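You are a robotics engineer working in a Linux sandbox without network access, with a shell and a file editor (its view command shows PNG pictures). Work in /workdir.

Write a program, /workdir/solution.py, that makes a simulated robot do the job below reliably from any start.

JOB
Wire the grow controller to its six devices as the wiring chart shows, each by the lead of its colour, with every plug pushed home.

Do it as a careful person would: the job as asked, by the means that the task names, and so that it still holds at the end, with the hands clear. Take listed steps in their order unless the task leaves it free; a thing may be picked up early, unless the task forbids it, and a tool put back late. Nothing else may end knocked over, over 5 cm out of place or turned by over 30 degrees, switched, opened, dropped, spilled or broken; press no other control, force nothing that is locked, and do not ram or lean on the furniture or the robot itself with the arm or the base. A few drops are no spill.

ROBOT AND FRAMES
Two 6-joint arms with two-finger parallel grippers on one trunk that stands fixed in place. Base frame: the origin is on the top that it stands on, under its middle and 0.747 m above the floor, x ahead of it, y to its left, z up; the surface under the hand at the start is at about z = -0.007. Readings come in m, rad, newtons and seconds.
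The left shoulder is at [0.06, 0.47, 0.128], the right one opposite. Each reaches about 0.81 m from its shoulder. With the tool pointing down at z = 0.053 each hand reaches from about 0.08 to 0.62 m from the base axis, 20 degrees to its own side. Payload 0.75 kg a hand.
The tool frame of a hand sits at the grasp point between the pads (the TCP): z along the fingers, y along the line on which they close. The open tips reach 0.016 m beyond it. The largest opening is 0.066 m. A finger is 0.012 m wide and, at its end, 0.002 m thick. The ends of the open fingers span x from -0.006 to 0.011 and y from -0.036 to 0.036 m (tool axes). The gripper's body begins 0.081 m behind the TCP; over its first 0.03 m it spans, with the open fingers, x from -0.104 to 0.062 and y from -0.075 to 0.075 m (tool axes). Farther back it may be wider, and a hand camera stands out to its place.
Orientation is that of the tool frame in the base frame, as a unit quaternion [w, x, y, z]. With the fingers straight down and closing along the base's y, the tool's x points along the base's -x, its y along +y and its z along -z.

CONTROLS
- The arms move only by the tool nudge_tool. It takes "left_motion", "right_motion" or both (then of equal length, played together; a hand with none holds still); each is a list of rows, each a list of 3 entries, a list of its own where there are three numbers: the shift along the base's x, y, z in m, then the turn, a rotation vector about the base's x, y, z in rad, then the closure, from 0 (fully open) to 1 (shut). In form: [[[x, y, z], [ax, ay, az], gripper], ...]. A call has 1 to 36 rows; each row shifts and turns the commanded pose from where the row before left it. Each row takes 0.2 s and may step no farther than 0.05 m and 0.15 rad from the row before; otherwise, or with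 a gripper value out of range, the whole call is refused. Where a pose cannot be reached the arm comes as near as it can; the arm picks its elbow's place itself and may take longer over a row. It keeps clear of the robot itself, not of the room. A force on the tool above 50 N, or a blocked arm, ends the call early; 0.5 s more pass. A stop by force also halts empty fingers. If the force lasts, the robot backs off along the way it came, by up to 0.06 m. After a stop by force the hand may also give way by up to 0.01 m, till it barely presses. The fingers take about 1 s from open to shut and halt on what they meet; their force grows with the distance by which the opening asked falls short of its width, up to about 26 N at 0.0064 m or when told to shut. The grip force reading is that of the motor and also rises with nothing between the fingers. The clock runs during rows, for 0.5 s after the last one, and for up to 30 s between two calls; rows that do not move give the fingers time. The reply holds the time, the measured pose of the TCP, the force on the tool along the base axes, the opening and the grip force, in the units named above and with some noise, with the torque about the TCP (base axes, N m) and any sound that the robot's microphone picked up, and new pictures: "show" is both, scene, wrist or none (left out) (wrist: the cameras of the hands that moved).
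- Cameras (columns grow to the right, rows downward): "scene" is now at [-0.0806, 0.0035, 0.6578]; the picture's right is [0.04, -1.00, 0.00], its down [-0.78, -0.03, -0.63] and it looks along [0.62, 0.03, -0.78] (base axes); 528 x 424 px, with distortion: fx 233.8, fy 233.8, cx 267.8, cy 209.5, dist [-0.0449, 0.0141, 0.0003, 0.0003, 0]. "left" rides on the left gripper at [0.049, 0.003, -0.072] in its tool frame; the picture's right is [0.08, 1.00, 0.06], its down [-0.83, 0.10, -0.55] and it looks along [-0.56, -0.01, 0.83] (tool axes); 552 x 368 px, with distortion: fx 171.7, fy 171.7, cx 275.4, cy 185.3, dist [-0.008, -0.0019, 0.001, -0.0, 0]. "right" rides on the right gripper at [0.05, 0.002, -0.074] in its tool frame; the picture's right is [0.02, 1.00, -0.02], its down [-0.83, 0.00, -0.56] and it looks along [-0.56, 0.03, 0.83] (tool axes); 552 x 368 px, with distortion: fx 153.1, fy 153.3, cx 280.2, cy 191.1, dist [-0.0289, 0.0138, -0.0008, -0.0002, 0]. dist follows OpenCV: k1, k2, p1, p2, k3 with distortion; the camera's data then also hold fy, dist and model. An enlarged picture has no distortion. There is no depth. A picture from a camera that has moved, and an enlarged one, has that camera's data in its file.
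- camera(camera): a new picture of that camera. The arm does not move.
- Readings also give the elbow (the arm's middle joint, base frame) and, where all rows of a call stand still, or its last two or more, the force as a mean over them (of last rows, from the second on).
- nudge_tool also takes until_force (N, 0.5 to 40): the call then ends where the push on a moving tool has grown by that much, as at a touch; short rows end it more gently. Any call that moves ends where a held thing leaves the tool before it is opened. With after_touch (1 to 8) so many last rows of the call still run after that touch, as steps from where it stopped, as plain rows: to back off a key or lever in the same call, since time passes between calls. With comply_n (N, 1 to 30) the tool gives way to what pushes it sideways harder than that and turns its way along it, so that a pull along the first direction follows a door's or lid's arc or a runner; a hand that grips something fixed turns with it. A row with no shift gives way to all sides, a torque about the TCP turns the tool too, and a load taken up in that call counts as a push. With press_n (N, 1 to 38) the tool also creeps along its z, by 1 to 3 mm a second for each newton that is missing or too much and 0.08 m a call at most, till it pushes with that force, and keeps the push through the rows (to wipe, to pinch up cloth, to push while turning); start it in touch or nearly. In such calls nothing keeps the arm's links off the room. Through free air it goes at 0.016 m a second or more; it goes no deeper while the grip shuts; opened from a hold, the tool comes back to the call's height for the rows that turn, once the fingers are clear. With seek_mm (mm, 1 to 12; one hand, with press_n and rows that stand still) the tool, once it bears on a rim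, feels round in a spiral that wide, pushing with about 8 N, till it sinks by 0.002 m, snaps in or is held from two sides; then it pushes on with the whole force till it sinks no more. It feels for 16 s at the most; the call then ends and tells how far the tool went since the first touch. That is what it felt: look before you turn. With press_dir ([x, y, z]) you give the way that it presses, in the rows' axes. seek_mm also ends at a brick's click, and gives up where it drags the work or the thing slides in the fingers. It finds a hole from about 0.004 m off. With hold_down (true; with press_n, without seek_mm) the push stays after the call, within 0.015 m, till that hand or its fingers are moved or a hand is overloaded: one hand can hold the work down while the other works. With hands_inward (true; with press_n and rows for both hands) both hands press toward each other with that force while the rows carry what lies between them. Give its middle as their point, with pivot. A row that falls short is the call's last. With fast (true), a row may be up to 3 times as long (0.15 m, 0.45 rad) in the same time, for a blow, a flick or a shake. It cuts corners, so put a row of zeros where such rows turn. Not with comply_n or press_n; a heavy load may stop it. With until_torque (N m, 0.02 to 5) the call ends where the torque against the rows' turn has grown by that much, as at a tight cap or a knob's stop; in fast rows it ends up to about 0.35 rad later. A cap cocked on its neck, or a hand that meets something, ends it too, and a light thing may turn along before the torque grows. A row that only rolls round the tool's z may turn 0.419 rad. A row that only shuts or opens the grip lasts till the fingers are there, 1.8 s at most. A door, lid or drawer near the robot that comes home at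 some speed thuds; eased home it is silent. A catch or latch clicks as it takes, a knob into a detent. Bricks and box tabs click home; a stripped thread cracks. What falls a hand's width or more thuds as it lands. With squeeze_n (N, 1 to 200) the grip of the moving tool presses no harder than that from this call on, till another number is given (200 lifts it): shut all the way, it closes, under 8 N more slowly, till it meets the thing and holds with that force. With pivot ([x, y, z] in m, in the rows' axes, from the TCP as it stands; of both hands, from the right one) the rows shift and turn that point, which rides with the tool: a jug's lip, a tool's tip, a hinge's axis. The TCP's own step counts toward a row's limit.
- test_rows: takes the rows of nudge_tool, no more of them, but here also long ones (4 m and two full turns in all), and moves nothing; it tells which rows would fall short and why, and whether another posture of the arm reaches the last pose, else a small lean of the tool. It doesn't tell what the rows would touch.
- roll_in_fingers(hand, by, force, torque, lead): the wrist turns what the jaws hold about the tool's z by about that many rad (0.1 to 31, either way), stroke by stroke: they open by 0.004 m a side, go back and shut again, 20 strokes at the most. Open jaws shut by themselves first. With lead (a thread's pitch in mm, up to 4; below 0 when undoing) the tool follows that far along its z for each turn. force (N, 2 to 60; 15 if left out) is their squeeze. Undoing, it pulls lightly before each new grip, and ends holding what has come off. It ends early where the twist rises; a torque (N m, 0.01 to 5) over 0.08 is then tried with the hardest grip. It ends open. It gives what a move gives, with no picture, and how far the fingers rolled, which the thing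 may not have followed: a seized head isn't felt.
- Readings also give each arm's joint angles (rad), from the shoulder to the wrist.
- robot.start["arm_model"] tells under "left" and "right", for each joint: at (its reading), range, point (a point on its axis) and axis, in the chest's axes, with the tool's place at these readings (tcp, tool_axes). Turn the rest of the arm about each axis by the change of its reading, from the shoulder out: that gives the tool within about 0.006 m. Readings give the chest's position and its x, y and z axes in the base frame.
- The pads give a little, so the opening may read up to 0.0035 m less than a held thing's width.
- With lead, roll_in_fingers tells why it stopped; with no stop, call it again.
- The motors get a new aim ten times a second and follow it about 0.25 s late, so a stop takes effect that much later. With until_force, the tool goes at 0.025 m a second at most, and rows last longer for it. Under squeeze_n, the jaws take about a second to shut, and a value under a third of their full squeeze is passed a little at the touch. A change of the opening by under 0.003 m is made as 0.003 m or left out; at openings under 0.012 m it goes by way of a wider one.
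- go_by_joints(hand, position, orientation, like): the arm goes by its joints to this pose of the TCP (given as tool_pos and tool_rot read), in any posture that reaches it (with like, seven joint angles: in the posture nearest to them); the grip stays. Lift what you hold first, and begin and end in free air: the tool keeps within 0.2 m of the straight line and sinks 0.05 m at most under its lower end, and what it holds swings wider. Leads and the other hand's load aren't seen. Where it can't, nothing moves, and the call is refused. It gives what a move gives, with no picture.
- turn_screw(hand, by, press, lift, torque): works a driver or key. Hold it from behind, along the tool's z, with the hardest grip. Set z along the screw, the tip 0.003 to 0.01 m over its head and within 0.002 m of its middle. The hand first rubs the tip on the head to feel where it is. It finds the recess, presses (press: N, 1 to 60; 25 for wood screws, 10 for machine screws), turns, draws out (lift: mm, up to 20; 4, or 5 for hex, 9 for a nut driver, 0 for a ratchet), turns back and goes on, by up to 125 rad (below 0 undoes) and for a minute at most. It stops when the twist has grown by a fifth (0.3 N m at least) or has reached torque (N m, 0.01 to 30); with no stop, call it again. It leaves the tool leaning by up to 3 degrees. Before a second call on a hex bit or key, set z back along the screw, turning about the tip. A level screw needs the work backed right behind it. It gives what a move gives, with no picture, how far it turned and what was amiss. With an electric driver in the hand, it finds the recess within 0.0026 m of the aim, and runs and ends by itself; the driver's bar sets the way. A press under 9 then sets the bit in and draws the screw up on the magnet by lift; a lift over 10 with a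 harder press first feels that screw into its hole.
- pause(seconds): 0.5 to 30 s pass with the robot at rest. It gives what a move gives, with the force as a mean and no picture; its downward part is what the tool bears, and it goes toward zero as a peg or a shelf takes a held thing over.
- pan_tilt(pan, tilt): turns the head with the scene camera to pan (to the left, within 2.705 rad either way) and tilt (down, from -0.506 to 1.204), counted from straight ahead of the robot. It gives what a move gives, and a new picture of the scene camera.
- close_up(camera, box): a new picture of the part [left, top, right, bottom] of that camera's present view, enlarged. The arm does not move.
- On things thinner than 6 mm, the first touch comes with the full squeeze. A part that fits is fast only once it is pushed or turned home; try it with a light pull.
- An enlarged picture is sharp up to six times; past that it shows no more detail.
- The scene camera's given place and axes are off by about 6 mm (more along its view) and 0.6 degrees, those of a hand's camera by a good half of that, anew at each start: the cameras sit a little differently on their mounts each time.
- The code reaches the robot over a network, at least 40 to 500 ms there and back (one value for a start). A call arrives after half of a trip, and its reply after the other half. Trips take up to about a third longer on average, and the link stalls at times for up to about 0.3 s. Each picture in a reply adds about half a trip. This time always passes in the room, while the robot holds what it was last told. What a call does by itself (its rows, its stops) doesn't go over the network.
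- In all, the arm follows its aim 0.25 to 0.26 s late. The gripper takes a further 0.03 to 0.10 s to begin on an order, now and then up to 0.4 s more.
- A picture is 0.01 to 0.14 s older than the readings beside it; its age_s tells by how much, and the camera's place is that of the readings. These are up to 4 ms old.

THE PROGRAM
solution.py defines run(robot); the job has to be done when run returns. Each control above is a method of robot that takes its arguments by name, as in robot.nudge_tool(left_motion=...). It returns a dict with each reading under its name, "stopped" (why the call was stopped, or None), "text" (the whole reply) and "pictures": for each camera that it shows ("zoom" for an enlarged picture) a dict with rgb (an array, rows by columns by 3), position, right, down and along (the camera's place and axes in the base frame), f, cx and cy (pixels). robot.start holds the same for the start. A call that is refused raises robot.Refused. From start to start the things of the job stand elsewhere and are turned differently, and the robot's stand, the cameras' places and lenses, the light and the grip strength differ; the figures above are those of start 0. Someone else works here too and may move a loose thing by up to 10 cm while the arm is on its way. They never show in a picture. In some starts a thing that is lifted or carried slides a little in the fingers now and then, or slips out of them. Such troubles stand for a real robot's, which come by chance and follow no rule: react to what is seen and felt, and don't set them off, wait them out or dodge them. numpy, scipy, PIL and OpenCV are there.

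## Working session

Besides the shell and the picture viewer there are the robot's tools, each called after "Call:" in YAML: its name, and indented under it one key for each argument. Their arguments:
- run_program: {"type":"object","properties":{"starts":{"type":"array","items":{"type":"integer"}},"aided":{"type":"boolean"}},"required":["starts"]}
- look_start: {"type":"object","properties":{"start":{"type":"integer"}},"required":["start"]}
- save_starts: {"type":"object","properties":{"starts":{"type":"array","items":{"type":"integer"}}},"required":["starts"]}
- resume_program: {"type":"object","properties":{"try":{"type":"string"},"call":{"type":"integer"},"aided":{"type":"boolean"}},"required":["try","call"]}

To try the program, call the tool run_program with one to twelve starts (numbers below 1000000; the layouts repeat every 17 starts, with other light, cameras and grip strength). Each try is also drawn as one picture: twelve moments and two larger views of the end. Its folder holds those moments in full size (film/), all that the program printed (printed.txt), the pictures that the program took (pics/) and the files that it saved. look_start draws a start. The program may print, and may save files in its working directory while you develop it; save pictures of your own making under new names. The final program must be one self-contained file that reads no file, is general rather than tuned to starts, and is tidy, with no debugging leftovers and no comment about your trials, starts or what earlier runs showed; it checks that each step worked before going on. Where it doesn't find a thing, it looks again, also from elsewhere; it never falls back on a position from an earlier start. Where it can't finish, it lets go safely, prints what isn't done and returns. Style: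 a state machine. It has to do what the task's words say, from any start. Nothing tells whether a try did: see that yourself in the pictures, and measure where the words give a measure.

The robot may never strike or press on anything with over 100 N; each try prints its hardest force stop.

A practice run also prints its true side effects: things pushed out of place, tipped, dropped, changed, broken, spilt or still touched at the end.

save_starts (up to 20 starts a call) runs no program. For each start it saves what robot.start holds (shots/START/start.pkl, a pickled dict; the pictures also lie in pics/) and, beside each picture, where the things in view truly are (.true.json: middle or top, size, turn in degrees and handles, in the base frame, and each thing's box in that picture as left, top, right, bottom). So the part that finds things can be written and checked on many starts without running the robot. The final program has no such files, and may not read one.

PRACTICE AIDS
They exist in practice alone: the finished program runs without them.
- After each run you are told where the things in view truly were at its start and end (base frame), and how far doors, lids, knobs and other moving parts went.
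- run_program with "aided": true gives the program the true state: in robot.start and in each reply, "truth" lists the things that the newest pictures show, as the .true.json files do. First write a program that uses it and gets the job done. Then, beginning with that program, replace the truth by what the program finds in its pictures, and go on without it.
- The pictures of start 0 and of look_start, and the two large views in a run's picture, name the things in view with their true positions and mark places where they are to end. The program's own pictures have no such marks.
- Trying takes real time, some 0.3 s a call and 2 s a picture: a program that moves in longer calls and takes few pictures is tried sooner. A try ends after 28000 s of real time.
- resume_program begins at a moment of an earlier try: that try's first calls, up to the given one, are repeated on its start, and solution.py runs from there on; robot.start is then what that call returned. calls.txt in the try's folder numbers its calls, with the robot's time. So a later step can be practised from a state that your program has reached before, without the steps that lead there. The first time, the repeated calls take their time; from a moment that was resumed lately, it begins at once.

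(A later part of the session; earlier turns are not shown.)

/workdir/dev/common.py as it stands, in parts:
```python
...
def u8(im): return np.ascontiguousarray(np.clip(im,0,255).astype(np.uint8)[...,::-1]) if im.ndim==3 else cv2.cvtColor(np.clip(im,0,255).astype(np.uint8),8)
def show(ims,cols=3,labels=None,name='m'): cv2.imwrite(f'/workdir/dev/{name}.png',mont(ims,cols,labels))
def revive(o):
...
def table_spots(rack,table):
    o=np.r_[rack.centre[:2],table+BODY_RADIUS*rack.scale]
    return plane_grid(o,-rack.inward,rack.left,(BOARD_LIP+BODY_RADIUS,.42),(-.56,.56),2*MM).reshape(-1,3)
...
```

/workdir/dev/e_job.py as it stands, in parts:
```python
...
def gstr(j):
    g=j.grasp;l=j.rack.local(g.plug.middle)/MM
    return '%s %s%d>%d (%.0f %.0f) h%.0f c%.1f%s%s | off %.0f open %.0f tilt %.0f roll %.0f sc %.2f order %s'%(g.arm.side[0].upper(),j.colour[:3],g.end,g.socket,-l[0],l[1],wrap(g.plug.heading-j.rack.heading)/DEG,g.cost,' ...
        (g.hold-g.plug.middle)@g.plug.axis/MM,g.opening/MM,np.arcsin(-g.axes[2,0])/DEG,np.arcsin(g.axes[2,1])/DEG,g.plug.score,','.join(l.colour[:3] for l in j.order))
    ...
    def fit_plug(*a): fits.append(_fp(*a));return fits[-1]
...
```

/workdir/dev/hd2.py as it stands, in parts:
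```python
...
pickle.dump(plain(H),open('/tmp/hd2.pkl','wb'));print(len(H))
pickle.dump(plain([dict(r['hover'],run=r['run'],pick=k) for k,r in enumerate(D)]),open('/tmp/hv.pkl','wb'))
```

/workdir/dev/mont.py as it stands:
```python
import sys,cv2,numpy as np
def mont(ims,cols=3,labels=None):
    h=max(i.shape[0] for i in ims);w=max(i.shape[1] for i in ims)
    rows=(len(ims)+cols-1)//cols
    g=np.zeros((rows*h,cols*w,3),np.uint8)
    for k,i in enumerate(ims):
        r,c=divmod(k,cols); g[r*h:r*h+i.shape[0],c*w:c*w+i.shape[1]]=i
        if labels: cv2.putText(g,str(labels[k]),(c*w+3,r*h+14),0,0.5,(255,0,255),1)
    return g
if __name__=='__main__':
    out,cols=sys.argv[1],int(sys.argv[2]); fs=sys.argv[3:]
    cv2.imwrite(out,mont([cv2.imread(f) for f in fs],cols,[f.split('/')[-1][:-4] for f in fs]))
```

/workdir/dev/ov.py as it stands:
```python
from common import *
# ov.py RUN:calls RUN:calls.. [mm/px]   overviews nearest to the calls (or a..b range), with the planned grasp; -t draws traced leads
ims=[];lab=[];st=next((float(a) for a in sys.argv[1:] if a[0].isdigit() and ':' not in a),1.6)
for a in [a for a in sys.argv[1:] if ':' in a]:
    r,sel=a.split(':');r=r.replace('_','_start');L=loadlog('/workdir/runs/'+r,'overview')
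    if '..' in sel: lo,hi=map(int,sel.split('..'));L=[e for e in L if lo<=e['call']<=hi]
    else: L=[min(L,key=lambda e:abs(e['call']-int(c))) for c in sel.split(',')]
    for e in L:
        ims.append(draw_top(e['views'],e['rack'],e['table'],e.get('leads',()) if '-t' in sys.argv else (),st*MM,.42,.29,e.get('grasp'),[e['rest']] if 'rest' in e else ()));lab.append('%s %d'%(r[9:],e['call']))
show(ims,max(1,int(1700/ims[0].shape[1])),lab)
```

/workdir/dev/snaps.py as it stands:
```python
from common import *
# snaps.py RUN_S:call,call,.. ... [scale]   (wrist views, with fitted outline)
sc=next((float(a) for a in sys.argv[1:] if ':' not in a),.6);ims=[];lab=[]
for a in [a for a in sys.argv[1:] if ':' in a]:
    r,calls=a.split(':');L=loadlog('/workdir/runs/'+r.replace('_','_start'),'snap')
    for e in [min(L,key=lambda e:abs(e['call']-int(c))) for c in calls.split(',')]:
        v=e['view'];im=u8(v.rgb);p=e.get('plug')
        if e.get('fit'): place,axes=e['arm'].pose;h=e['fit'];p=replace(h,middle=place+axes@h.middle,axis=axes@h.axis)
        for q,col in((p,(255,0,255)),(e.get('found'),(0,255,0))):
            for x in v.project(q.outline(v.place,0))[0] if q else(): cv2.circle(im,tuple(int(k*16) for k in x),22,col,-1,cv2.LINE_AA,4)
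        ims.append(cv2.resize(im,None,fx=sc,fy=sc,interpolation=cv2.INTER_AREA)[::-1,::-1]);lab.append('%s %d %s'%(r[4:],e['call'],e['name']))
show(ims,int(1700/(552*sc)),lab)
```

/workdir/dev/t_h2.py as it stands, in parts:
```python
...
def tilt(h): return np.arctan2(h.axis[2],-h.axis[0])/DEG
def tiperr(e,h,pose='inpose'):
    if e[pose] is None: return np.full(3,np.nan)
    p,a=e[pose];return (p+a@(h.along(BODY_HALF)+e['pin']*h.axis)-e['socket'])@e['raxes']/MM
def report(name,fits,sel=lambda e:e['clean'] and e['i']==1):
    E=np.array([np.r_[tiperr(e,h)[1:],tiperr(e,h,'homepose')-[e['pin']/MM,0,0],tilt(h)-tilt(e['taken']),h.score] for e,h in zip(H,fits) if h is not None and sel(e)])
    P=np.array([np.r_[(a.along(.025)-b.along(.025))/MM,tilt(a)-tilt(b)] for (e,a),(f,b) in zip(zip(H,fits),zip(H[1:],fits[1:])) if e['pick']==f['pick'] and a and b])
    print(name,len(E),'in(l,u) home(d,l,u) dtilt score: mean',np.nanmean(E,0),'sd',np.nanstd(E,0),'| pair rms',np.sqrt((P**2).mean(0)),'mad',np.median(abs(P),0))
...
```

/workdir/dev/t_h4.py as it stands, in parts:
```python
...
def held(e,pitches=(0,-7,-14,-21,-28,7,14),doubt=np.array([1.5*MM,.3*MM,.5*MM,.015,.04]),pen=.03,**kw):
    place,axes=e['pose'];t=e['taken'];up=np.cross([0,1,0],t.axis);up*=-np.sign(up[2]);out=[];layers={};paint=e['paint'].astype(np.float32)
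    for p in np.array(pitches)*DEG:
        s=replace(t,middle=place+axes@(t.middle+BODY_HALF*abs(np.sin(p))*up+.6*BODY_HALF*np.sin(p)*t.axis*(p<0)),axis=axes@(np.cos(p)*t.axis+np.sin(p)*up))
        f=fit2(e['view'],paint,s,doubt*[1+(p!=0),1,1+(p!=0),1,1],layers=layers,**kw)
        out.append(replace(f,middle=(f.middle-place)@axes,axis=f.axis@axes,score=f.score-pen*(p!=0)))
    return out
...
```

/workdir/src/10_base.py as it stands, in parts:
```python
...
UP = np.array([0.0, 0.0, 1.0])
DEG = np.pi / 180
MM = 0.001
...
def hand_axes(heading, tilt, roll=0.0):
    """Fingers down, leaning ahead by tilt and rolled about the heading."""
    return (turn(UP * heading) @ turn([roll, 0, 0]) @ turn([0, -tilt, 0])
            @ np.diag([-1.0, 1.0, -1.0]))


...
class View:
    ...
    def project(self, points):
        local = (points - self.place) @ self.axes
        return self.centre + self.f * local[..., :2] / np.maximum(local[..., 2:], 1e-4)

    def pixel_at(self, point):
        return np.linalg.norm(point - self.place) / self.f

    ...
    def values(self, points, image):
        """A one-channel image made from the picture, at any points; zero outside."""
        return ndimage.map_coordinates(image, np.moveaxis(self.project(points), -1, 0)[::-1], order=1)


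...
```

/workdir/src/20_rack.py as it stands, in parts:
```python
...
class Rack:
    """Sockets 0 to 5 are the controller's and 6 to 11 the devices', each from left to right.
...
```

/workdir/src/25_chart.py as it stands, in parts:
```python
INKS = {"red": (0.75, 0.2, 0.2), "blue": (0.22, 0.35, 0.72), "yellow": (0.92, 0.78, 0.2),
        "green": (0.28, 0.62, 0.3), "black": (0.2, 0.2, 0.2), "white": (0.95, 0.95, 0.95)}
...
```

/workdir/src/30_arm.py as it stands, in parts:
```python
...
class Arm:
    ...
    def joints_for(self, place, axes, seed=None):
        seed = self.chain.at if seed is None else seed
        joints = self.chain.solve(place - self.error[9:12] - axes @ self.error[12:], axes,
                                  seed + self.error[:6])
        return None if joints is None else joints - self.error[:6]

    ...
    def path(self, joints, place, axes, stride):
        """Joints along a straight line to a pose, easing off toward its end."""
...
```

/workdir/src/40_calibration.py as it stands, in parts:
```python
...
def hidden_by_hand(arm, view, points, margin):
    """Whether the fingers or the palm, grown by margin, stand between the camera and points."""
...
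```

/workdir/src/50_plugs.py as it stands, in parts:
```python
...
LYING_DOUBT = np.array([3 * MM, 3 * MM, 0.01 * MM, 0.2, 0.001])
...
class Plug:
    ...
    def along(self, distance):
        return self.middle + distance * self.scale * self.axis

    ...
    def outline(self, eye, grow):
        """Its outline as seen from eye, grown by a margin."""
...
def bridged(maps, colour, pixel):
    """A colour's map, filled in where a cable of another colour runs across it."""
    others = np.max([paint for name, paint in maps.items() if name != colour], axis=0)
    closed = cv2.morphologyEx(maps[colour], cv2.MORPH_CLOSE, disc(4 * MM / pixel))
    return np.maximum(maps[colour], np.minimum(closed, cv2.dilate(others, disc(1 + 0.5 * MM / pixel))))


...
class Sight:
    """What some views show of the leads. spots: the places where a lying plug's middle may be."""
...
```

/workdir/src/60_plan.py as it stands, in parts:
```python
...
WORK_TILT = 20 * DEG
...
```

```bash
cd /workdir && cat > dev/racks.py <<'EOF'
from common import *
# collects one calibrated (rack, arms, table) per layout -> /workdir/dev/racks.pkl
R={}
for d in sorted(glob.glob('/workdir/runs/024_*'))+sorted(glob.glob('/workdir/runs/019_*'))+sorted(glob.glob('/workdir/runs/018_*'))+sorted(glob.glob('/workdir/runs/013_*')):
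    k=int(d.split('start')[1])%17
    if k in R or not os.path.exists(d+'/log.pkl'): continue
    for e in pickle.load(open(d+'/log.pkl','rb')):
        if e['tag']=='overview': R[k]=e['rack']['shape'];break
        if e['tag']=='cal':
            c=[v for v in e.values() if isinstance(v,dict) and v.get('__class__')=='Calibration'][0];R[k]=c['rack']['shape'];break
arms=[e for e in pickle.load(open('/workdir/runs/024_start47/log.pkl','rb')) if e['tag']=='overview'][0]['arms']
pickle.dump((R,arms),open('/workdir/dev/racks.pkl','wb'));print(sorted(R))
EOF
python dev/racks.py; cat > dev/t_elb.py <<'EOF'
from common import *
R,arms=pickle.load(open('/workdir/dev/racks.pkl','rb'));arms=revive(arms)
for a in arms: a.error=np.zeros(15)
for k in sorted(R):
    rack=Rack(R[k]);o=[]
    for arm in arms:
        js=[arm.joints_for(rack.sockets[s]-.013*rack.inward+.008*UP,hand_axes(rack.heading,WORK_TILT)) for s in range(12)]
        o.append(' '.join(' - ' if j is None else '%.1f'%j[2] for j in js))
    print('%2d'%k,rack.centre[:2],'%3.0f'%(rack.heading/DEG),'| L',o[0],'| R',o[1])
EOF
python dev/t_elb.py
```

```text
[0, 1, 2, 3, 4, 5, 6, 7, 8, 9, 10, 11, 12, 13, 14, 15, 16]
 0 [0.45 0.01]   6 | L 1.3 1.2 1.0 0.7  -   -  2.2 2.0 1.7  -   -   -  | R  -  0.3 0.8 1.0 1.2 1.3  -   -   -  1.6 1.8 2.0
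 1 [0.37 0.02]  -5 | L 1.7 1.6 1.4 1.3 1.1 0.9 2.3 2.2 2.0  -   -   -  | R  -  0.4 0.8 1.1 1.3 1.5  -   -   -  1.8 2.1 2.4
 2 [0.37 0.03]   5 | L 1.7 1.6 1.4 1.3 1.1 0.8 2.5 2.3 2.0  -   -   -  | R  -  0.5 0.9 1.1 1.3 1.5  -   -   -  1.8 2.0 2.2
 3 [ 0.36 -0.09] -12 | L 1.2 1.0 0.8  -   -   -  2.0 1.8 1.5  -   -   -  | R 1.1 1.3 1.5 1.6 1.8 1.9  -   -   -  2.2 2.5 2.7
 4 [0.27 0.02] -13 | L 1.9 1.8 1.6 1.5 1.4 1.2 2.5 2.4 2.1  -   -   -  | R 0.3 0.8 1.1 1.3 1.5 1.6  -   -   -  2.0 2.3 2.6
 5 [ 0.38 -0.1 ] -10 | L 1.1 0.8 0.5  -   -   -  1.9 1.8 1.5  -   -   -  | R 1.2 1.3 1.5 1.6 1.8 1.9  -   -   -  2.2 2.4 2.6
 6 [ 0.28 -0.03]  -9 | L 1.7 1.5 1.4 1.2 1.0 0.7 2.4 2.2 2.0  -   -   -  | R 1.0 1.2 1.4 1.6 1.7 1.8  -   -   -  2.2 2.5 2.7
 7 [ 0.35 -0.07]  -8 | L 1.3 1.2 0.9 0.7  -   -  2.1 1.9 1.7  -   -   -  | R 1.1 1.3 1.5 1.6 1.8 1.9  -   -   -  2.2 2.4 2.6
 8 [0.41 0.01] -14 | L 1.5 1.4 1.3 1.1 1.0 0.7 1.9 1.9 1.7  -   -   -  | R  -   -  0.6 0.9 1.2 1.4  -   -   -  1.8 2.1 2.4
 9 [ 0.39 -0.06]  -6 | L 1.3 1.1 0.9 0.6  -   -  2.1 1.9 1.6  -   -   -  | R 0.9 1.1 1.3 1.5 1.6 1.8  -   -   -  2.1 2.3 2.5
10 [ 0.32 -0.06] -12 | L 1.4 1.3 1.1 0.9 0.6  -  2.2 2.0 1.8  -   -   -  | R 1.1 1.3 1.5 1.6 1.8 1.9  -   -   -  2.2 2.5 2.7
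11 [0.35 0.06]   7 | L 1.9 1.7 1.6 1.5 1.3 1.1 2.6 2.4 2.2  -   -   -  | R  -   -  0.7 1.0 1.2 1.4  -   -   -  1.7 2.0 2.2
12 [ 0.36 -0.11] -11 | L 1.0 0.8 0.4  -   -   -  1.9 1.7 1.4  -   -   -  | R 1.3 1.4 1.6 1.7 1.9 2.0  -   -  0.5 2.3 2.5 2.7
13 [0.31 0.05]  12 | L 1.9 1.8 1.6 1.4 1.3 1.0 2.7 2.5 2.2  -   -   -  | R  -  0.7 1.0 1.2 1.4 1.5  -   -   -  1.8 2.1 2.2
14 [0.36 0.06]  11 | L 1.8 1.7 1.5 1.3 1.2 0.9 2.6 2.4 2.1  -   -   -  | R  -  0.4 0.8 1.0 1.2 1.4  -   -   -  1.7 1.9 2.1
15 [ 0.34 -0.06]  -7 | L 1.4 1.2 1.0 0.8  -   -  2.2 2.0 1.7  -   -   -  | R 1.1 1.3 1.5 1.6 1.7 1.9  -   -   -  2.2 2.4 2.6
16 [0.4  0.06]   9 | L 1.7 1.6 1.4 1.3 1.1 0.8 2.5 2.3 2.0  -   -   -  | R  -   -  0.5 0.8 1.1 1.2  -   -   -  1.6 1.8 2.0
```

```bash
cd /workdir && cat > dev/t_hv.py <<'EOF'
from common import *
V=revive(pickle.load(open('/tmp/hv.pkl','rb')));eye=np.array([-.08,.003,.658]);ims=[];lab=[]
RD=np.array([4*MM,3*MM,3*MM,.2,.2])
for e in V:
    rack=Rack(e['rack'].shape);p=e['plug'];v=e['view']
    if not p.score: continue
    spots=table_spots(rack,e['table']);spots=spots[np.linalg.norm((spots-p.middle)[:,:2],axis=1)<.1]
    S=Sight([v],spots[~hidden_by_hand(e['arm'],v,spots,2*MM)],rack.scale);paint=bridged(S.parts[0][1],p.colour,v.pixel_at(p.middle))
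    flat=e.get('found') and fit_plug(v,paint,e['found'],LYING_DOUBT*.3)
    if flat and flat.score>.8: continue
    F=[fit_plug(v,paint,replace(p,middle=p.middle+(eye-p.middle)*r/(eye[2]-p.middle[2])),RD) for r in np.arange(.008,.05,.008)];b=max(F,key=lambda f:f.score)
    fs=flat.score if flat else 0
    if b.score>fs+.02 or not flat:
        print(e['run'],e['call'],p.colour,'flat %.2f raised %.2f'%(fs,b.score),(b.middle-p.middle)/MM,'pitch %.0f'%(b.axis[2]/DEG),np.array([f.score for f in F]))
        if (b.middle-p.middle)[2]>.005 and not(lab and lab[-1][:2]=='50' and lab[-2][:2]=='50' and e['run'][4:]=='50'):
            im=u8(v.rgb)
            for x in v.project(b.outline(v.place,0))[0]: cv2.circle(im,tuple(int(k*16) for k in x),22,(255,0,255),-1,cv2.LINE_AA,4)
            ims.append(cv2.resize(im,None,fx=.6,fy=.6,interpolation=cv2.INTER_AREA)[::-1,::-1]);lab.append('%s %d %.2f %.2f z%.0f'%(e['run'][4:],e['call'],fs,b.score,(b.middle-p.middle)[2]/MM))
show(ims[:20],5,lab)
EOF
python dev/t_hv.py
```

```text
024_47 136 red flat 0.80 raised 0.83 [-3.5  -1.65  4.71] pitch -5 [0.83 0.79 0.69 0.42 0.32 0.3 ]
024_47 309 white flat 0.80 raised 0.88 [-1.94 -1.54  3.23] pitch -10 [0.88 0.75 0.49 0.42 0.17 0.14]
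024_47 343 white flat 0.79 raised 0.88 [-1.95 -1.66  2.99] pitch -9 [0.88 0.86 0.52 0.4  0.18 0.15]
024_47 486 blue flat 0.72 raised 0.76 [-1.89  0.78  2.38] pitch 3 [0.76 0.62 0.55 0.35 0.32 0.27]
024_48 153 green flat 0.74 raised 0.77 [-4.05  0.16  4.61] pitch -5 [0.77 0.74 0.5  0.46 0.41 0.36]
024_48 183 green flat 0.74 raised 0.76 [-2.34  2.65  4.08] pitch -4 [0.76 0.72 0.51 0.32 0.28 0.23]
024_50 429 white flat 0.00 raised 0.80 [-16.44  -3.93  23.59] pitch -13 [0.76 0.8  0.79 0.77 0.74 0.42]
024_50 439 white flat 0.00 raised 0.82 [-16.61  -3.97  23.85] pitch -13 [0.78 0.82 0.81 0.79 0.7  0.41]Traceback (most recent call last):
  File "/workdir/dev/t_hv.py", line 15, in <module>
    if (b.middle-p.middle)[2]>.005 and not(lab and lab[-1][:2]=='50' and lab[-2][:2]=='50' and e['run'][4:]=='50'):
                                                                         ~~~^^^^
IndexError: list index out of range
```

View /workdir/dev/m.png

```text
The path /workdir/dev/m.png does not exist. Please provide a valid path.
```

```bash
cd /workdir && sed -i "s/not(lab and lab\[-1\]\[:2\]=='50' and lab\[-2\]\[:2\]=='50' and/not(lab and lab[-1][:2]=='50' and/" dev/t_hv.py && python dev/t_hv.py | tail -n +9
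```

```text
024_50 449 white flat 0.00 raised 0.27 [-34.97 -11.36  49.15] pitch 15 [0.12 0.21 0.21 0.23 0.27 0.27]
024_50 459 white flat 0.00 raised 0.80 [-16.91  -4.78  25.38] pitch -16 [0.78 0.8  0.8  0.78 0.74 0.41]
024_50 469 white flat 0.00 raised 0.27 [-35.25  -9.04  47.8 ] pitch 8 [0.09 0.19 0.19 0.22 0.24 0.27]
024_50 541 white flat 0.00 raised 0.30 [-10.16  -1.25   7.2 ] pitch 12 [0.3  0.29 0.26 0.29 0.22 0.23]
024_50 551 white flat 0.00 raised 0.30 [-10.21  -0.86   6.63] pitch 12 [0.3  0.29 0.27 0.24 0.21 0.21]
024_50 561 white flat 0.00 raised 0.28 [-17.69  -6.17  32.31] pitch -5 [0.25 0.24 0.25 0.28 0.27 0.26]
024_50 571 white flat 0.00 raised 0.29 [-30.35 -10.47  42.45] pitch 1 [0.27 0.26 0.25 0.27 0.29 0.29]
024_50 581 white flat 0.00 raised 0.27 [-9.54 -1.5   7.38] pitch 10 [0.27 0.26 0.24 0.26 0.21 0.21]
024_50 591 white flat 0.00 raised 0.30 [-17.59  -6.08  32.85] pitch -1 [0.28 0.3  0.3  0.3  0.27 0.28]
024_53 280 black flat 0.00 raised 0.22 [-8.78 -0.75  7.53] pitch -1 [0.22 0.21 0.14 0.15 0.14 0.06]
024_53 289 black flat 0.00 raised 0.25 [-5.73 -0.81  7.37] pitch -1 [0.25 0.24 0.2  0.14 0.14 0.05]
024_53 298 black flat 0.00 raised 0.28 [-15.53  -1.1    5.29] pitch 1 [0.28 0.23 0.14 0.14 0.14 0.05]
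024_53 307 black flat 0.00 raised 0.24 [-5.1  -0.5   7.41] pitch -10 [0.24 0.24 0.15 0.15 0.15 0.05]Traceback (most recent call last):
  File "/workdir/dev/t_hv.py", line 8, in <module>
    S=Sight([v],spots[~hidden_by_hand(e['arm'],v,spots,2*MM)],rack.scale);paint=bridged(S.parts[0][1],p.colour,v.pixel_at(p.middle))
                                                                                        ~~~~~~~^^^
IndexError: list index out of range
```

View /workdir/dev/m.png

```text
The path /workdir/dev/m.png does not exist. Please provide a valid path.
```

```bash
cd /workdir && sed -i "s/rack.scale);paint=bridged/rack.scale)\n    if not S.parts: continue\n    paint=bridged/" dev/t_hv.py && python dev/t_hv.py | tail -n +22; python dev/sum.py 024_start50 | cut -c1-160 | tail -16
```

```text
024_53 358 white flat 0.00 raised 0.79 [-3.71 -1.2   5.13] pitch -5 [0.79 0.76 0.72 0.46 0.4  0.36]
024_53 368 white flat 0.47 raised 0.56 [-14.74   2.71  12.67] pitch -6 [0.56 0.56 0.56 0.54 0.19 0.14]
024_53 383 white flat 0.76 raised 0.79 [-3.92 -1.1   5.24] pitch -6 [0.79 0.76 0.61 0.44 0.38 0.36]
024_54 56 red flat 0.78 raised 0.84 [-3.5   0.51  5.24] pitch -7 [0.84 0.79 0.57 0.37 0.33 0.21]
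024_54 251 blue flat 0.48 raised 0.67 [-1.87  0.32  4.04] pitch -21 [0.67 0.63 0.4  0.34 0.26 0.3 ]
024_54 362 blue flat 0.54 raised 0.77 [-1.61  1.66  3.36] pitch -21 [0.77 0.72 0.36 0.24 0.24 0.27]
024_54 488 green flat 0.66 raised 0.75 [-3.   -0.87  6.52] pitch -9 [0.75 0.72 0.61 0.37 0.28 0.26]
024_55 58 yellow flat 0.80 raised 0.84 [-3.14  2.29  5.53] pitch -5 [0.84 0.8  0.69 0.24 0.24 0.2 ]
024_55 277 green flat 0.66 raised 0.70 [-3.23 -1.25  4.15] pitch -2 [0.7  0.67 0.62 0.37 0.17 0.22]
024_55 441 white flat 0.74 raised 0.78 [-2.5  -1.61  5.24] pitch -3 [0.78 0.76 0.69 0.54 0.46 0.34]
024_55 557 yellow flat 0.65 raised 0.70 [ 2.98 -1.46  5.88] pitch -6 [0.7  0.65 0.53 0.41 0.24 0.23]
024_56 441 red flat 0.00 raised 0.84 [-9.72 -2.55 12.52] pitch -12 [0.84 0.82 0.79 0.42 0.18 0.22]
024_56 522 red flat 0.00 raised 0.85 [-9.41 -2.09 12.39] pitch -9 [0.85 0.83 0.8  0.56 0.23 0.23]
024_56 593 red flat 0.48 raised 0.76 [-2.8  -0.29  4.88] pitch -26 [0.76 0.59 0.23 0.21 0.24 0.22]
024_56 610 red flat 0.71 raised 0.80 [-1.05  0.73  2.77] pitch -12 [0.8  0.71 0.46 0.19 0.19 0.23]
024_56 627 red flat 0.64 raised 0.79 [-1.56  0.39  3.74] pitch -16 [0.79 0.59 0.3  0.24 0.25 0.23]
024_57 129 yellow flat 0.77 raised 0.82 [-3.98  0.73  5.54] pitch -11 [0.82 0.78 0.54 0.46 0.35 0.3 ]
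024_57 245 blue flat 0.74 raised 0.77 [-3.86  1.13  4.92] pitch -6 [0.77 0.73 0.52 0.39 0.39 0.39]
024_57 273 blue flat 0.78 raised 0.80 [-0.5   2.4   3.18] pitch -10 [0.8  0.76 0.57 0.42 0.24 0.21]
024_57 324 blue flat 0.77 raised 0.80 [-2.07  2.1   3.97] pitch -10 [0.8  0.76 0.51 0.23 0.22 0.25]
024_57 368 green flat 0.73 raised 0.76 [-2.99 -0.68  3.84] pitch -5 [0.76 0.72 0.67 0.36 0.22 0.16]
024_57 399 green flat 0.72 raised 0.75 [-2.96 -0.99  3.74] pitch -5 [0.75 0.72 0.67 0.35 0.21 0.22]
024_61 58 green flat 0.69 raised 0.75 [-2.84 -0.27  4.62] pitch -6 [0.75 0.72 0.54 0.35 0.27 0.2 ]
024_61 139 black flat 0.68 raised 0.70 [ 1.23 -1.1  -2.41] pitch 5 [0.7  0.57 0.4  0.36 0.29 0.26]
024_61 166 green flat 0.72 raised 0.76 [-3.03 -2.23  4.5 ] pitch -6 [0.76 0.73 0.6  0.25 0.31 0.27]
024_61 193 green flat 0.70 raised 0.74 [-4.39 -2.65  3.96] pitch -0 [0.74 0.7  0.55 0.28 0.33 0.31]
024_61 208 green flat 0.74 raised 0.77 [-2.21 -0.82  2.95] pitch -1 [0.77 0.69 0.37 0.33 0.2  0.23]
024_61 258 green flat 0.70 raised 0.73 [-2.86 -0.82  4.32] pitch -5 [0.73 0.69 0.55 0.3  0.27 0.16]
024_61 316 white flat 0.66 raised 0.83 [-2.97 -1.02  5.89] pitch -15 [0.83 0.81 0.77 0.53 0.29 0.18]
024_61 431 red flat 0.77 raised 0.81 [-2.56 -2.35  4.64] pitch -5 [0.81 0.77 0.67 0.44 0.31 0.25]
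024_62 335 green flat 0.74 raised 0.77 [-3.03 -1.43  4.21] pitch -5 [0.77 0.73 0.55 0.36 0.28 0.21]
024_62 361 green flat 0.20 raised 0.41 [-19.98  -2.    33.03] pitch -21 [0.38 0.26 0.24 0.41 0.39 0.32]
024_62 436 black flat 0.00 raised 0.61 [-0.71 -0.86  0.83] pitch -6 [0.61 0.52 0.46 0.27 0.27 0.29]
024_62 446 black flat 0.00 raised 0.63 [-0.56 -0.68  0.54] pitch -7 [0.63 0.49 0.44 0.29 0.28 0.27]
024_62 456 black flat 0.00 raised 0.60 [-0.82 -1.07  0.5 ] pitch -3 [0.6  0.54 0.44 0.31 0.28 0.3 ]
024_62 553 green flat 0.72 raised 0.75 [-1.6  -2.59  3.65] pitch -8 [0.75 0.72 0.26 0.18 0.2  0.25]
024_68 121 blue flat 0.68 raised 0.79 [-0.71  1.2   3.92] pitch -14 [0.79 0.5  0.32 0.21 0.25 0.22]
024_68 227 black flat 0.72 raised 0.74 [ 0.76 -0.99 -0.47] pitch 1 [0.74 0.69 0.47 0.12 0.14 0.17]
024_68 290 black flat 0.46 raised 0.60 [-3.49  3.5  11.18] pitch -28 [0.6  0.57 0.45 0.35 0.3  0.26]
024_68 465 red flat 0.80 raised 0.82 [-3.05  0.32  4.69] pitch -8 [0.82 0.78 0.45 0.33 0.33 0.27]
204 L blu1>0 (108 -6) h-71 c0.1: w-1.6...>...>~~ 12N/6.6
274 R gre1>11 (48 -243) h-30 c0.1: w-1.2...> 14N/12.5!
336 R bla1>9 (103 -253) h-56 c0.1: w-1.2..>.>..>~ 8N/7.0
395 R whi1>10 (72 2) h-41 c0.1: w-1.2..>~ 14N/14.0!
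427 L whi0>3 (25 64) h74 c19.1 VIA: !approach@429 white not where seen
437 L whi0>3 (25 64) h74 c21.1 VIA: !approach@439 white not where seen
447 R whi0>3 (25 64) h74 c22.0 DRAW: !approach@449 white not where seen
457 L whi0>3 (25 64) h74 c23.1 VIA: !approach@459 white not where seen
467 R whi0>3 (25 64) h74 c23.9 DRAW: !approach@469 white not where seen
509 L yel0>8 (119 237) h56 c0.1: w-1.2...>~ 8N/6.8!
539 R whi0>3 (25 65) h84 c21.5 DRAW: !approach@541 white not where seen
549 R whi0>3 (25 65) h83 c23.5 DRAW: !approach@551 white not where seen
559 R whi0>3 (25 65) h83 c25.5 DRAW: !approach@561 white not where seen
569 R whi0>3 (25 65) h83 c27.5 DRAW: !approach@571 white not where seen
579 R whi0>3 (25 65) h84 c30.3 DRAW: !approach@581 white not where seen
589 R whi0>3 (25 65) h83 c31.5 DRAW: !approach@591 white not where seen
```

View /workdir/dev/m.png

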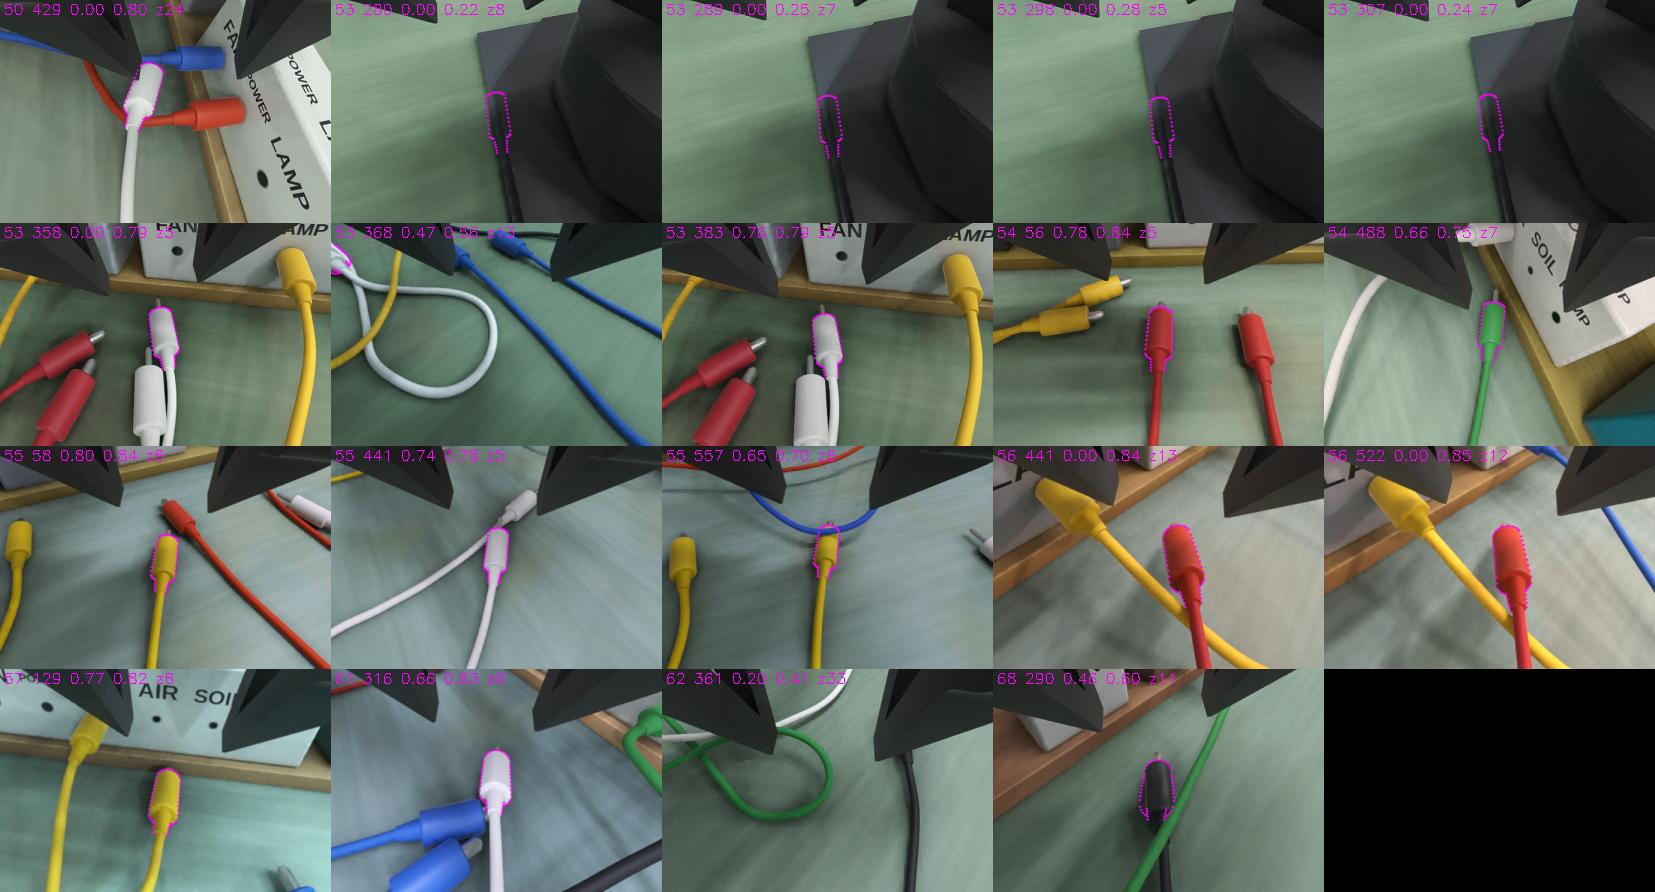

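```bash
cd /workdir && python dev/sum.py 024_start53 -a | cut -c1-170; python dev/sum.py 024_start62 | cut -c1-170; python dev/ov.py 024_53:50,250,278,330 024_62:359,434 -t; cp dev/m.png /tmp/a.png; python dev/snaps.py 024_53:280 024_62:436,446 1.0; python -c "
import cv2,numpy as np
a=cv2.imread('/tmp/a.png');b=(255*(cv2.imread('/workdir/dev/m.png')/255)**.55).astype('uint8');w=max(a.shape[1],b.shape[1])
cv2.imwrite('/workdir/dev/m.png',np.vstack([np.pad(x,((0,0),(0,w-x.shape[1]),(0,0))) for x in(a,b)]))"
```

```text
== 024_start53 L2 HOME 12 calls 627 real 2111 sim 1118.3 picks 24 clear 3 snaps 12
56 L yel1>2 (93 228) h13 c0.1: w-1.5...>.> 10N/8.2
92 L yel0>8 (78 259) h70 c0.1: w-1.1.>..>...>.>.> 12N/8.6
148 L blu0>7 (47 -30) h-27 c0.1 CLEAR: w-1.1 lay(126 5)
165 R gre0>4 (109 -115) h27 c0.1: w-1.1...> 14N/13.6
196 R gre1>11 (64 -170) h-8 c0.1: w-1.1...> 12N/13.2
226 L blu1>0 (99 -73) h-13 c0.1 CLEAR: w-1.1 lay(151 -43)
243 R bla0>5 (134 -263) h-117 c0.1: w-1.1.>~~~~ 14N/14.9!
278 R bla1>9 (311 -378) h-8 c0.1: !approach@280 black not where seen
287 R bla1>9 (311 -378) h-7 c1.6: !approach@289 black not where seen
296 R bla1>9 (311 -378) h-7 c2.6: !approach@298 black not where seen
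305 R bla1>9 (311 -378) h-8 c4.4: !approach@307 black not where seen
314 R bla1>9 (311 -378) h-8 c4.5 DRAW: !approach@316 black not where seen
324 L bla1>9 (311 -378) h-8 c4.8 DRAW: w12.9
339 L bla1>9 (123 -126) h-119 c2.2 CLEAR VIA: w-1.1 lay(166 -132)
356 R whi1>10 (39 82) h21 c0.1: !approach@358 white not where seen
366 L whi1>10 (83 74) h6 c4.9 DRAW: w3.8
381 R whi1>10 (39 82) h21 c1.6: w-1.5..> 12N/14.7
410 L whi0>3 (182 19) h142 c1.8: w-1.1..>.>..> 14N/12.8!
455 L red1>1 (86 117) h-7 c0.1: w-1.1...> 8N/8.6!
484 L red0>6 (59 132) h6 c3.1 DRAW: w3.8
499 L red0>6 (85 134) h19 c1.1: w-1.1...>...> 10N/7.8
537 L blu0>7 (128 7) h3 c0.1: w-1.1.> 10N/8.5
565 L blu1>0 (134 14) h-85 c0.1: w-1.1..> 8N/7.9!
593 R bla1>9 (160 -128) h-67 c0.1: w-1.1..>~~ 14N/13.0!
627 :
== 024_start62 L11 HOME 12 calls 580 real 1749 sim 1060.5 picks 23 clear 2 snaps 13
264 L blu0>7 (134 4) h32 c0.1: w-1.1.>..>.> 12N/8.4
359 L gre1>11 (32 -13) h-7 c6.0 DRAW: !STOP !pop@367 w3.7 !UNSEATED {4}
375 L gre1>11 (66 -18) h-32 c3.1 DRAW: w3.7
390 L gre1>11 (77 -37) h-12 c3.2 DRAW: w4.6
434 L bla0>5 (114 109) h73 c0.1: !approach@436 black not where seen
444 L bla0>5 (115 109) h73 c1.6: !approach@446 black not where seen
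454 L bla0>5 (114 109) h72 c2.7: !approach@456 black not where seen
464 L bla0>5 (114 109) h73 c3.5 DRAW: w2.3
507 L gre1>11 (56 34) h17 c3.5 DRAW: w3.0
```

View /workdir/dev/m.png

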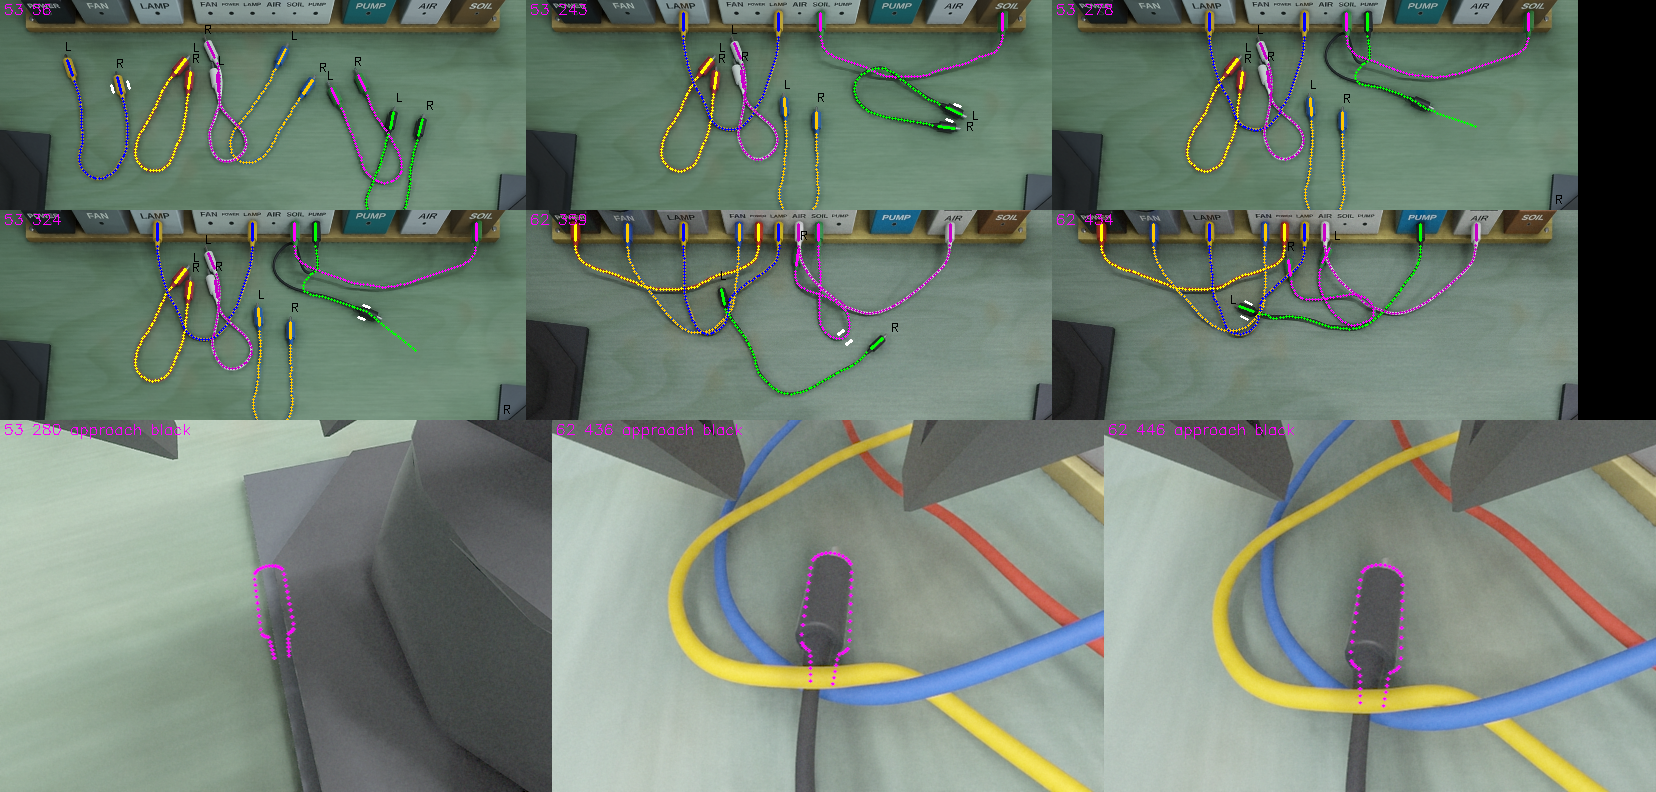

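```bash
cd /workdir && cat > dev/t_h7.py <<'EOF'
from t_h4 import *
ref=None
for name,kw in (('paint',{}),('nopaint',dict(pw=0)),('nopaint w.2',dict(pw=0,w=.2)),):
    A=[held(e,(0,-8,-16,-24,8),**kw) for e in H];F=[max(a,key=lambda f:f.score) for a in A];report(name,F)
    for c in INKS: print('  ',c,np.percentile([f.score for f in F if f.colour==c],[0,10,50]),end='')
    print()
    if ref is None: ref=F
    for e,a,b in zip(H,ref,F):
        d=np.linalg.norm(a.along(.025)-b.along(.025))/MM
        if d>1.3: print('  ',e['run'],e['call'],a.colour,'%.1f'%d,'%.0f %.0f'%(tilt(a),tilt(b)),tiperr(e,a)[1:],tiperr(e,b)[1:])
EOF
python dev/t_h7.py
```

```text
paint 101 in(l,u) home(d,l,u) dtilt score: mean [0.03 0.01 0.87 0.08 0.43 1.2  0.77] sd [0.45 0.6  1.84 0.55 1.   2.6  0.08] | pair rms [0.35 0.16 0.39 0.73] mad [0.15 0.05 0.17 0.19]
   red [0.73 0.77 0.83]   blue [0.58 0.69 0.77]   yellow [0.66 0.71 0.78]   green [0.75 0.78 0.83]   black [0.59 0.67 0.72]   white [0.49 0.51 0.61]
nopaint 101 in(l,u) home(d,l,u) dtilt score: mean [0.04 0.28 0.85 0.08 0.71 0.9  0.6 ] sd [0.47 0.59 1.83 0.59 0.99 2.78 0.06] | pair rms [0.55 0.18 0.59 1.04] mad [0.25 0.09 0.2  0.32]
   red [0.47 0.55 0.62]   blue [0.42 0.51 0.59]   yellow [0.51 0.56 0.61]   green [0.53 0.57 0.63]   black [0.46 0.57 0.65]   white [0.41 0.44 0.51]
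   024_47 283 white 2.1 27 31 [nan nan] [nan nan]
   024_47 554 blue 1.6 29 28 [nan nan] [nan nan]
   024_49 188 black 2.4 25 26 [ 0.38 -0.68] [ 0.27 -0.09]
   024_49 386 yellow 1.7 25 26 [-0.39 -0.57] [-0.35  0.36]
   024_49 388 yellow 1.7 26 26 [-0.32 -0.57] [-0.39  0.32]
   024_49 451 red 1.8 21 23 [-0.08 -0.1 ] [0.02 0.36]
   024_49 483 blue 2.1 16 18 [-0.72  0.17] [-0.72  1.11]
   024_50 317 black 2.7 23 25 [-0.73 -0.47] [-0.84  0.79]
   024_54 294 blue 1.3 21 19 [-1.64 -0.39] [-1.77  0.83]
   024_54 369 blue 2.3 38 41 [nan nan] [nan nan]
   024_54 405 blue 2.3 26 26 [-1.01 -0.32] [-1.17  0.65]
   024_56 107 green 3.5 17 13 [ 0.75 -0.73] [0.93 2.85]
   024_57 214 red 1.3 22 22 [0.26 0.05] [0.2  0.59]
   024_57 282 blue 2.4 28 26 [nan nan] [nan nan]
   024_61 325 white 2.7 33 38 [nan nan] [nan nan]
   024_61 554 blue 1.4 24 25 [ 0.48 -0.84] [ 0.6  -0.18]
   024_68 236 black 4.1 22 15 [-0.21 -0.68] [-0.28  3.08]
   024_68 436 yellow 1.7 27 28 [ 0.18 -0.29] [0.09 0.62]
   024_68 438 yellow 1.9 28 28 [ 0.02 -0.41] [0.05 0.58]
nopaint w.2 101 in(l,u) home(d,l,u) dtilt score: mean [0.03 0.26 0.82 0.08 0.69 0.91 0.54] sd [0.48 0.59 1.85 0.58 0.99 2.63 0.06] | pair rms [0.49 0.19 0.45 0.91] mad [0.18 0.09 0.17 0.23]
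   red [0.48 0.51 0.56]   blue [0.38 0.47 0.54]   yellow [0.47 0.51 0.55]   green [0.5  0.52 0.57]   black [0.41 0.49 0.57]   white [0.35 0.37 0.45]
   024_47 217 white 1.4 20 20 [-0.52  0.64] [-1.01 -0.32]
   024_47 554 blue 1.5 29 28 [nan nan] [nan nan]
   024_49 386 yellow 1.7 25 26 [-0.39 -0.57] [-0.34  0.34]
   024_49 388 yellow 1.6 26 26 [-0.32 -0.57] [-0.39  0.29]
   024_49 483 blue 2.4 16 18 [-0.72  0.17] [-0.83  1.28]
   024_50 317 black 3.0 23 25 [-0.73 -0.47] [-0.86  0.92]
   024_54 258 blue 1.3 40 40 [nan nan] [nan nan]
   024_54 369 blue 2.0 38 41 [nan nan] [nan nan]
   024_61 325 white 2.7 33 38 [nan nan] [nan nan]
   024_61 346 white 1.9 27 26 [0.33 0.89] [0.17 0.14]
   024_61 554 blue 1.4 24 25 [ 0.48 -0.84] [ 0.58 -0.15]
   024_68 128 blue 1.4 31 31 [-0.08  0.73] [-0.27  1.39]
   024_68 236 black 2.5 22 18 [-0.21 -0.68] [-0.29  1.58]
   024_68 436 yellow 1.7 27 28 [ 0.18 -0.29] [0.1  0.64]
   024_68 438 yellow 2.0 28 28 [ 0.02 -0.41] [0.02 0.64]
```

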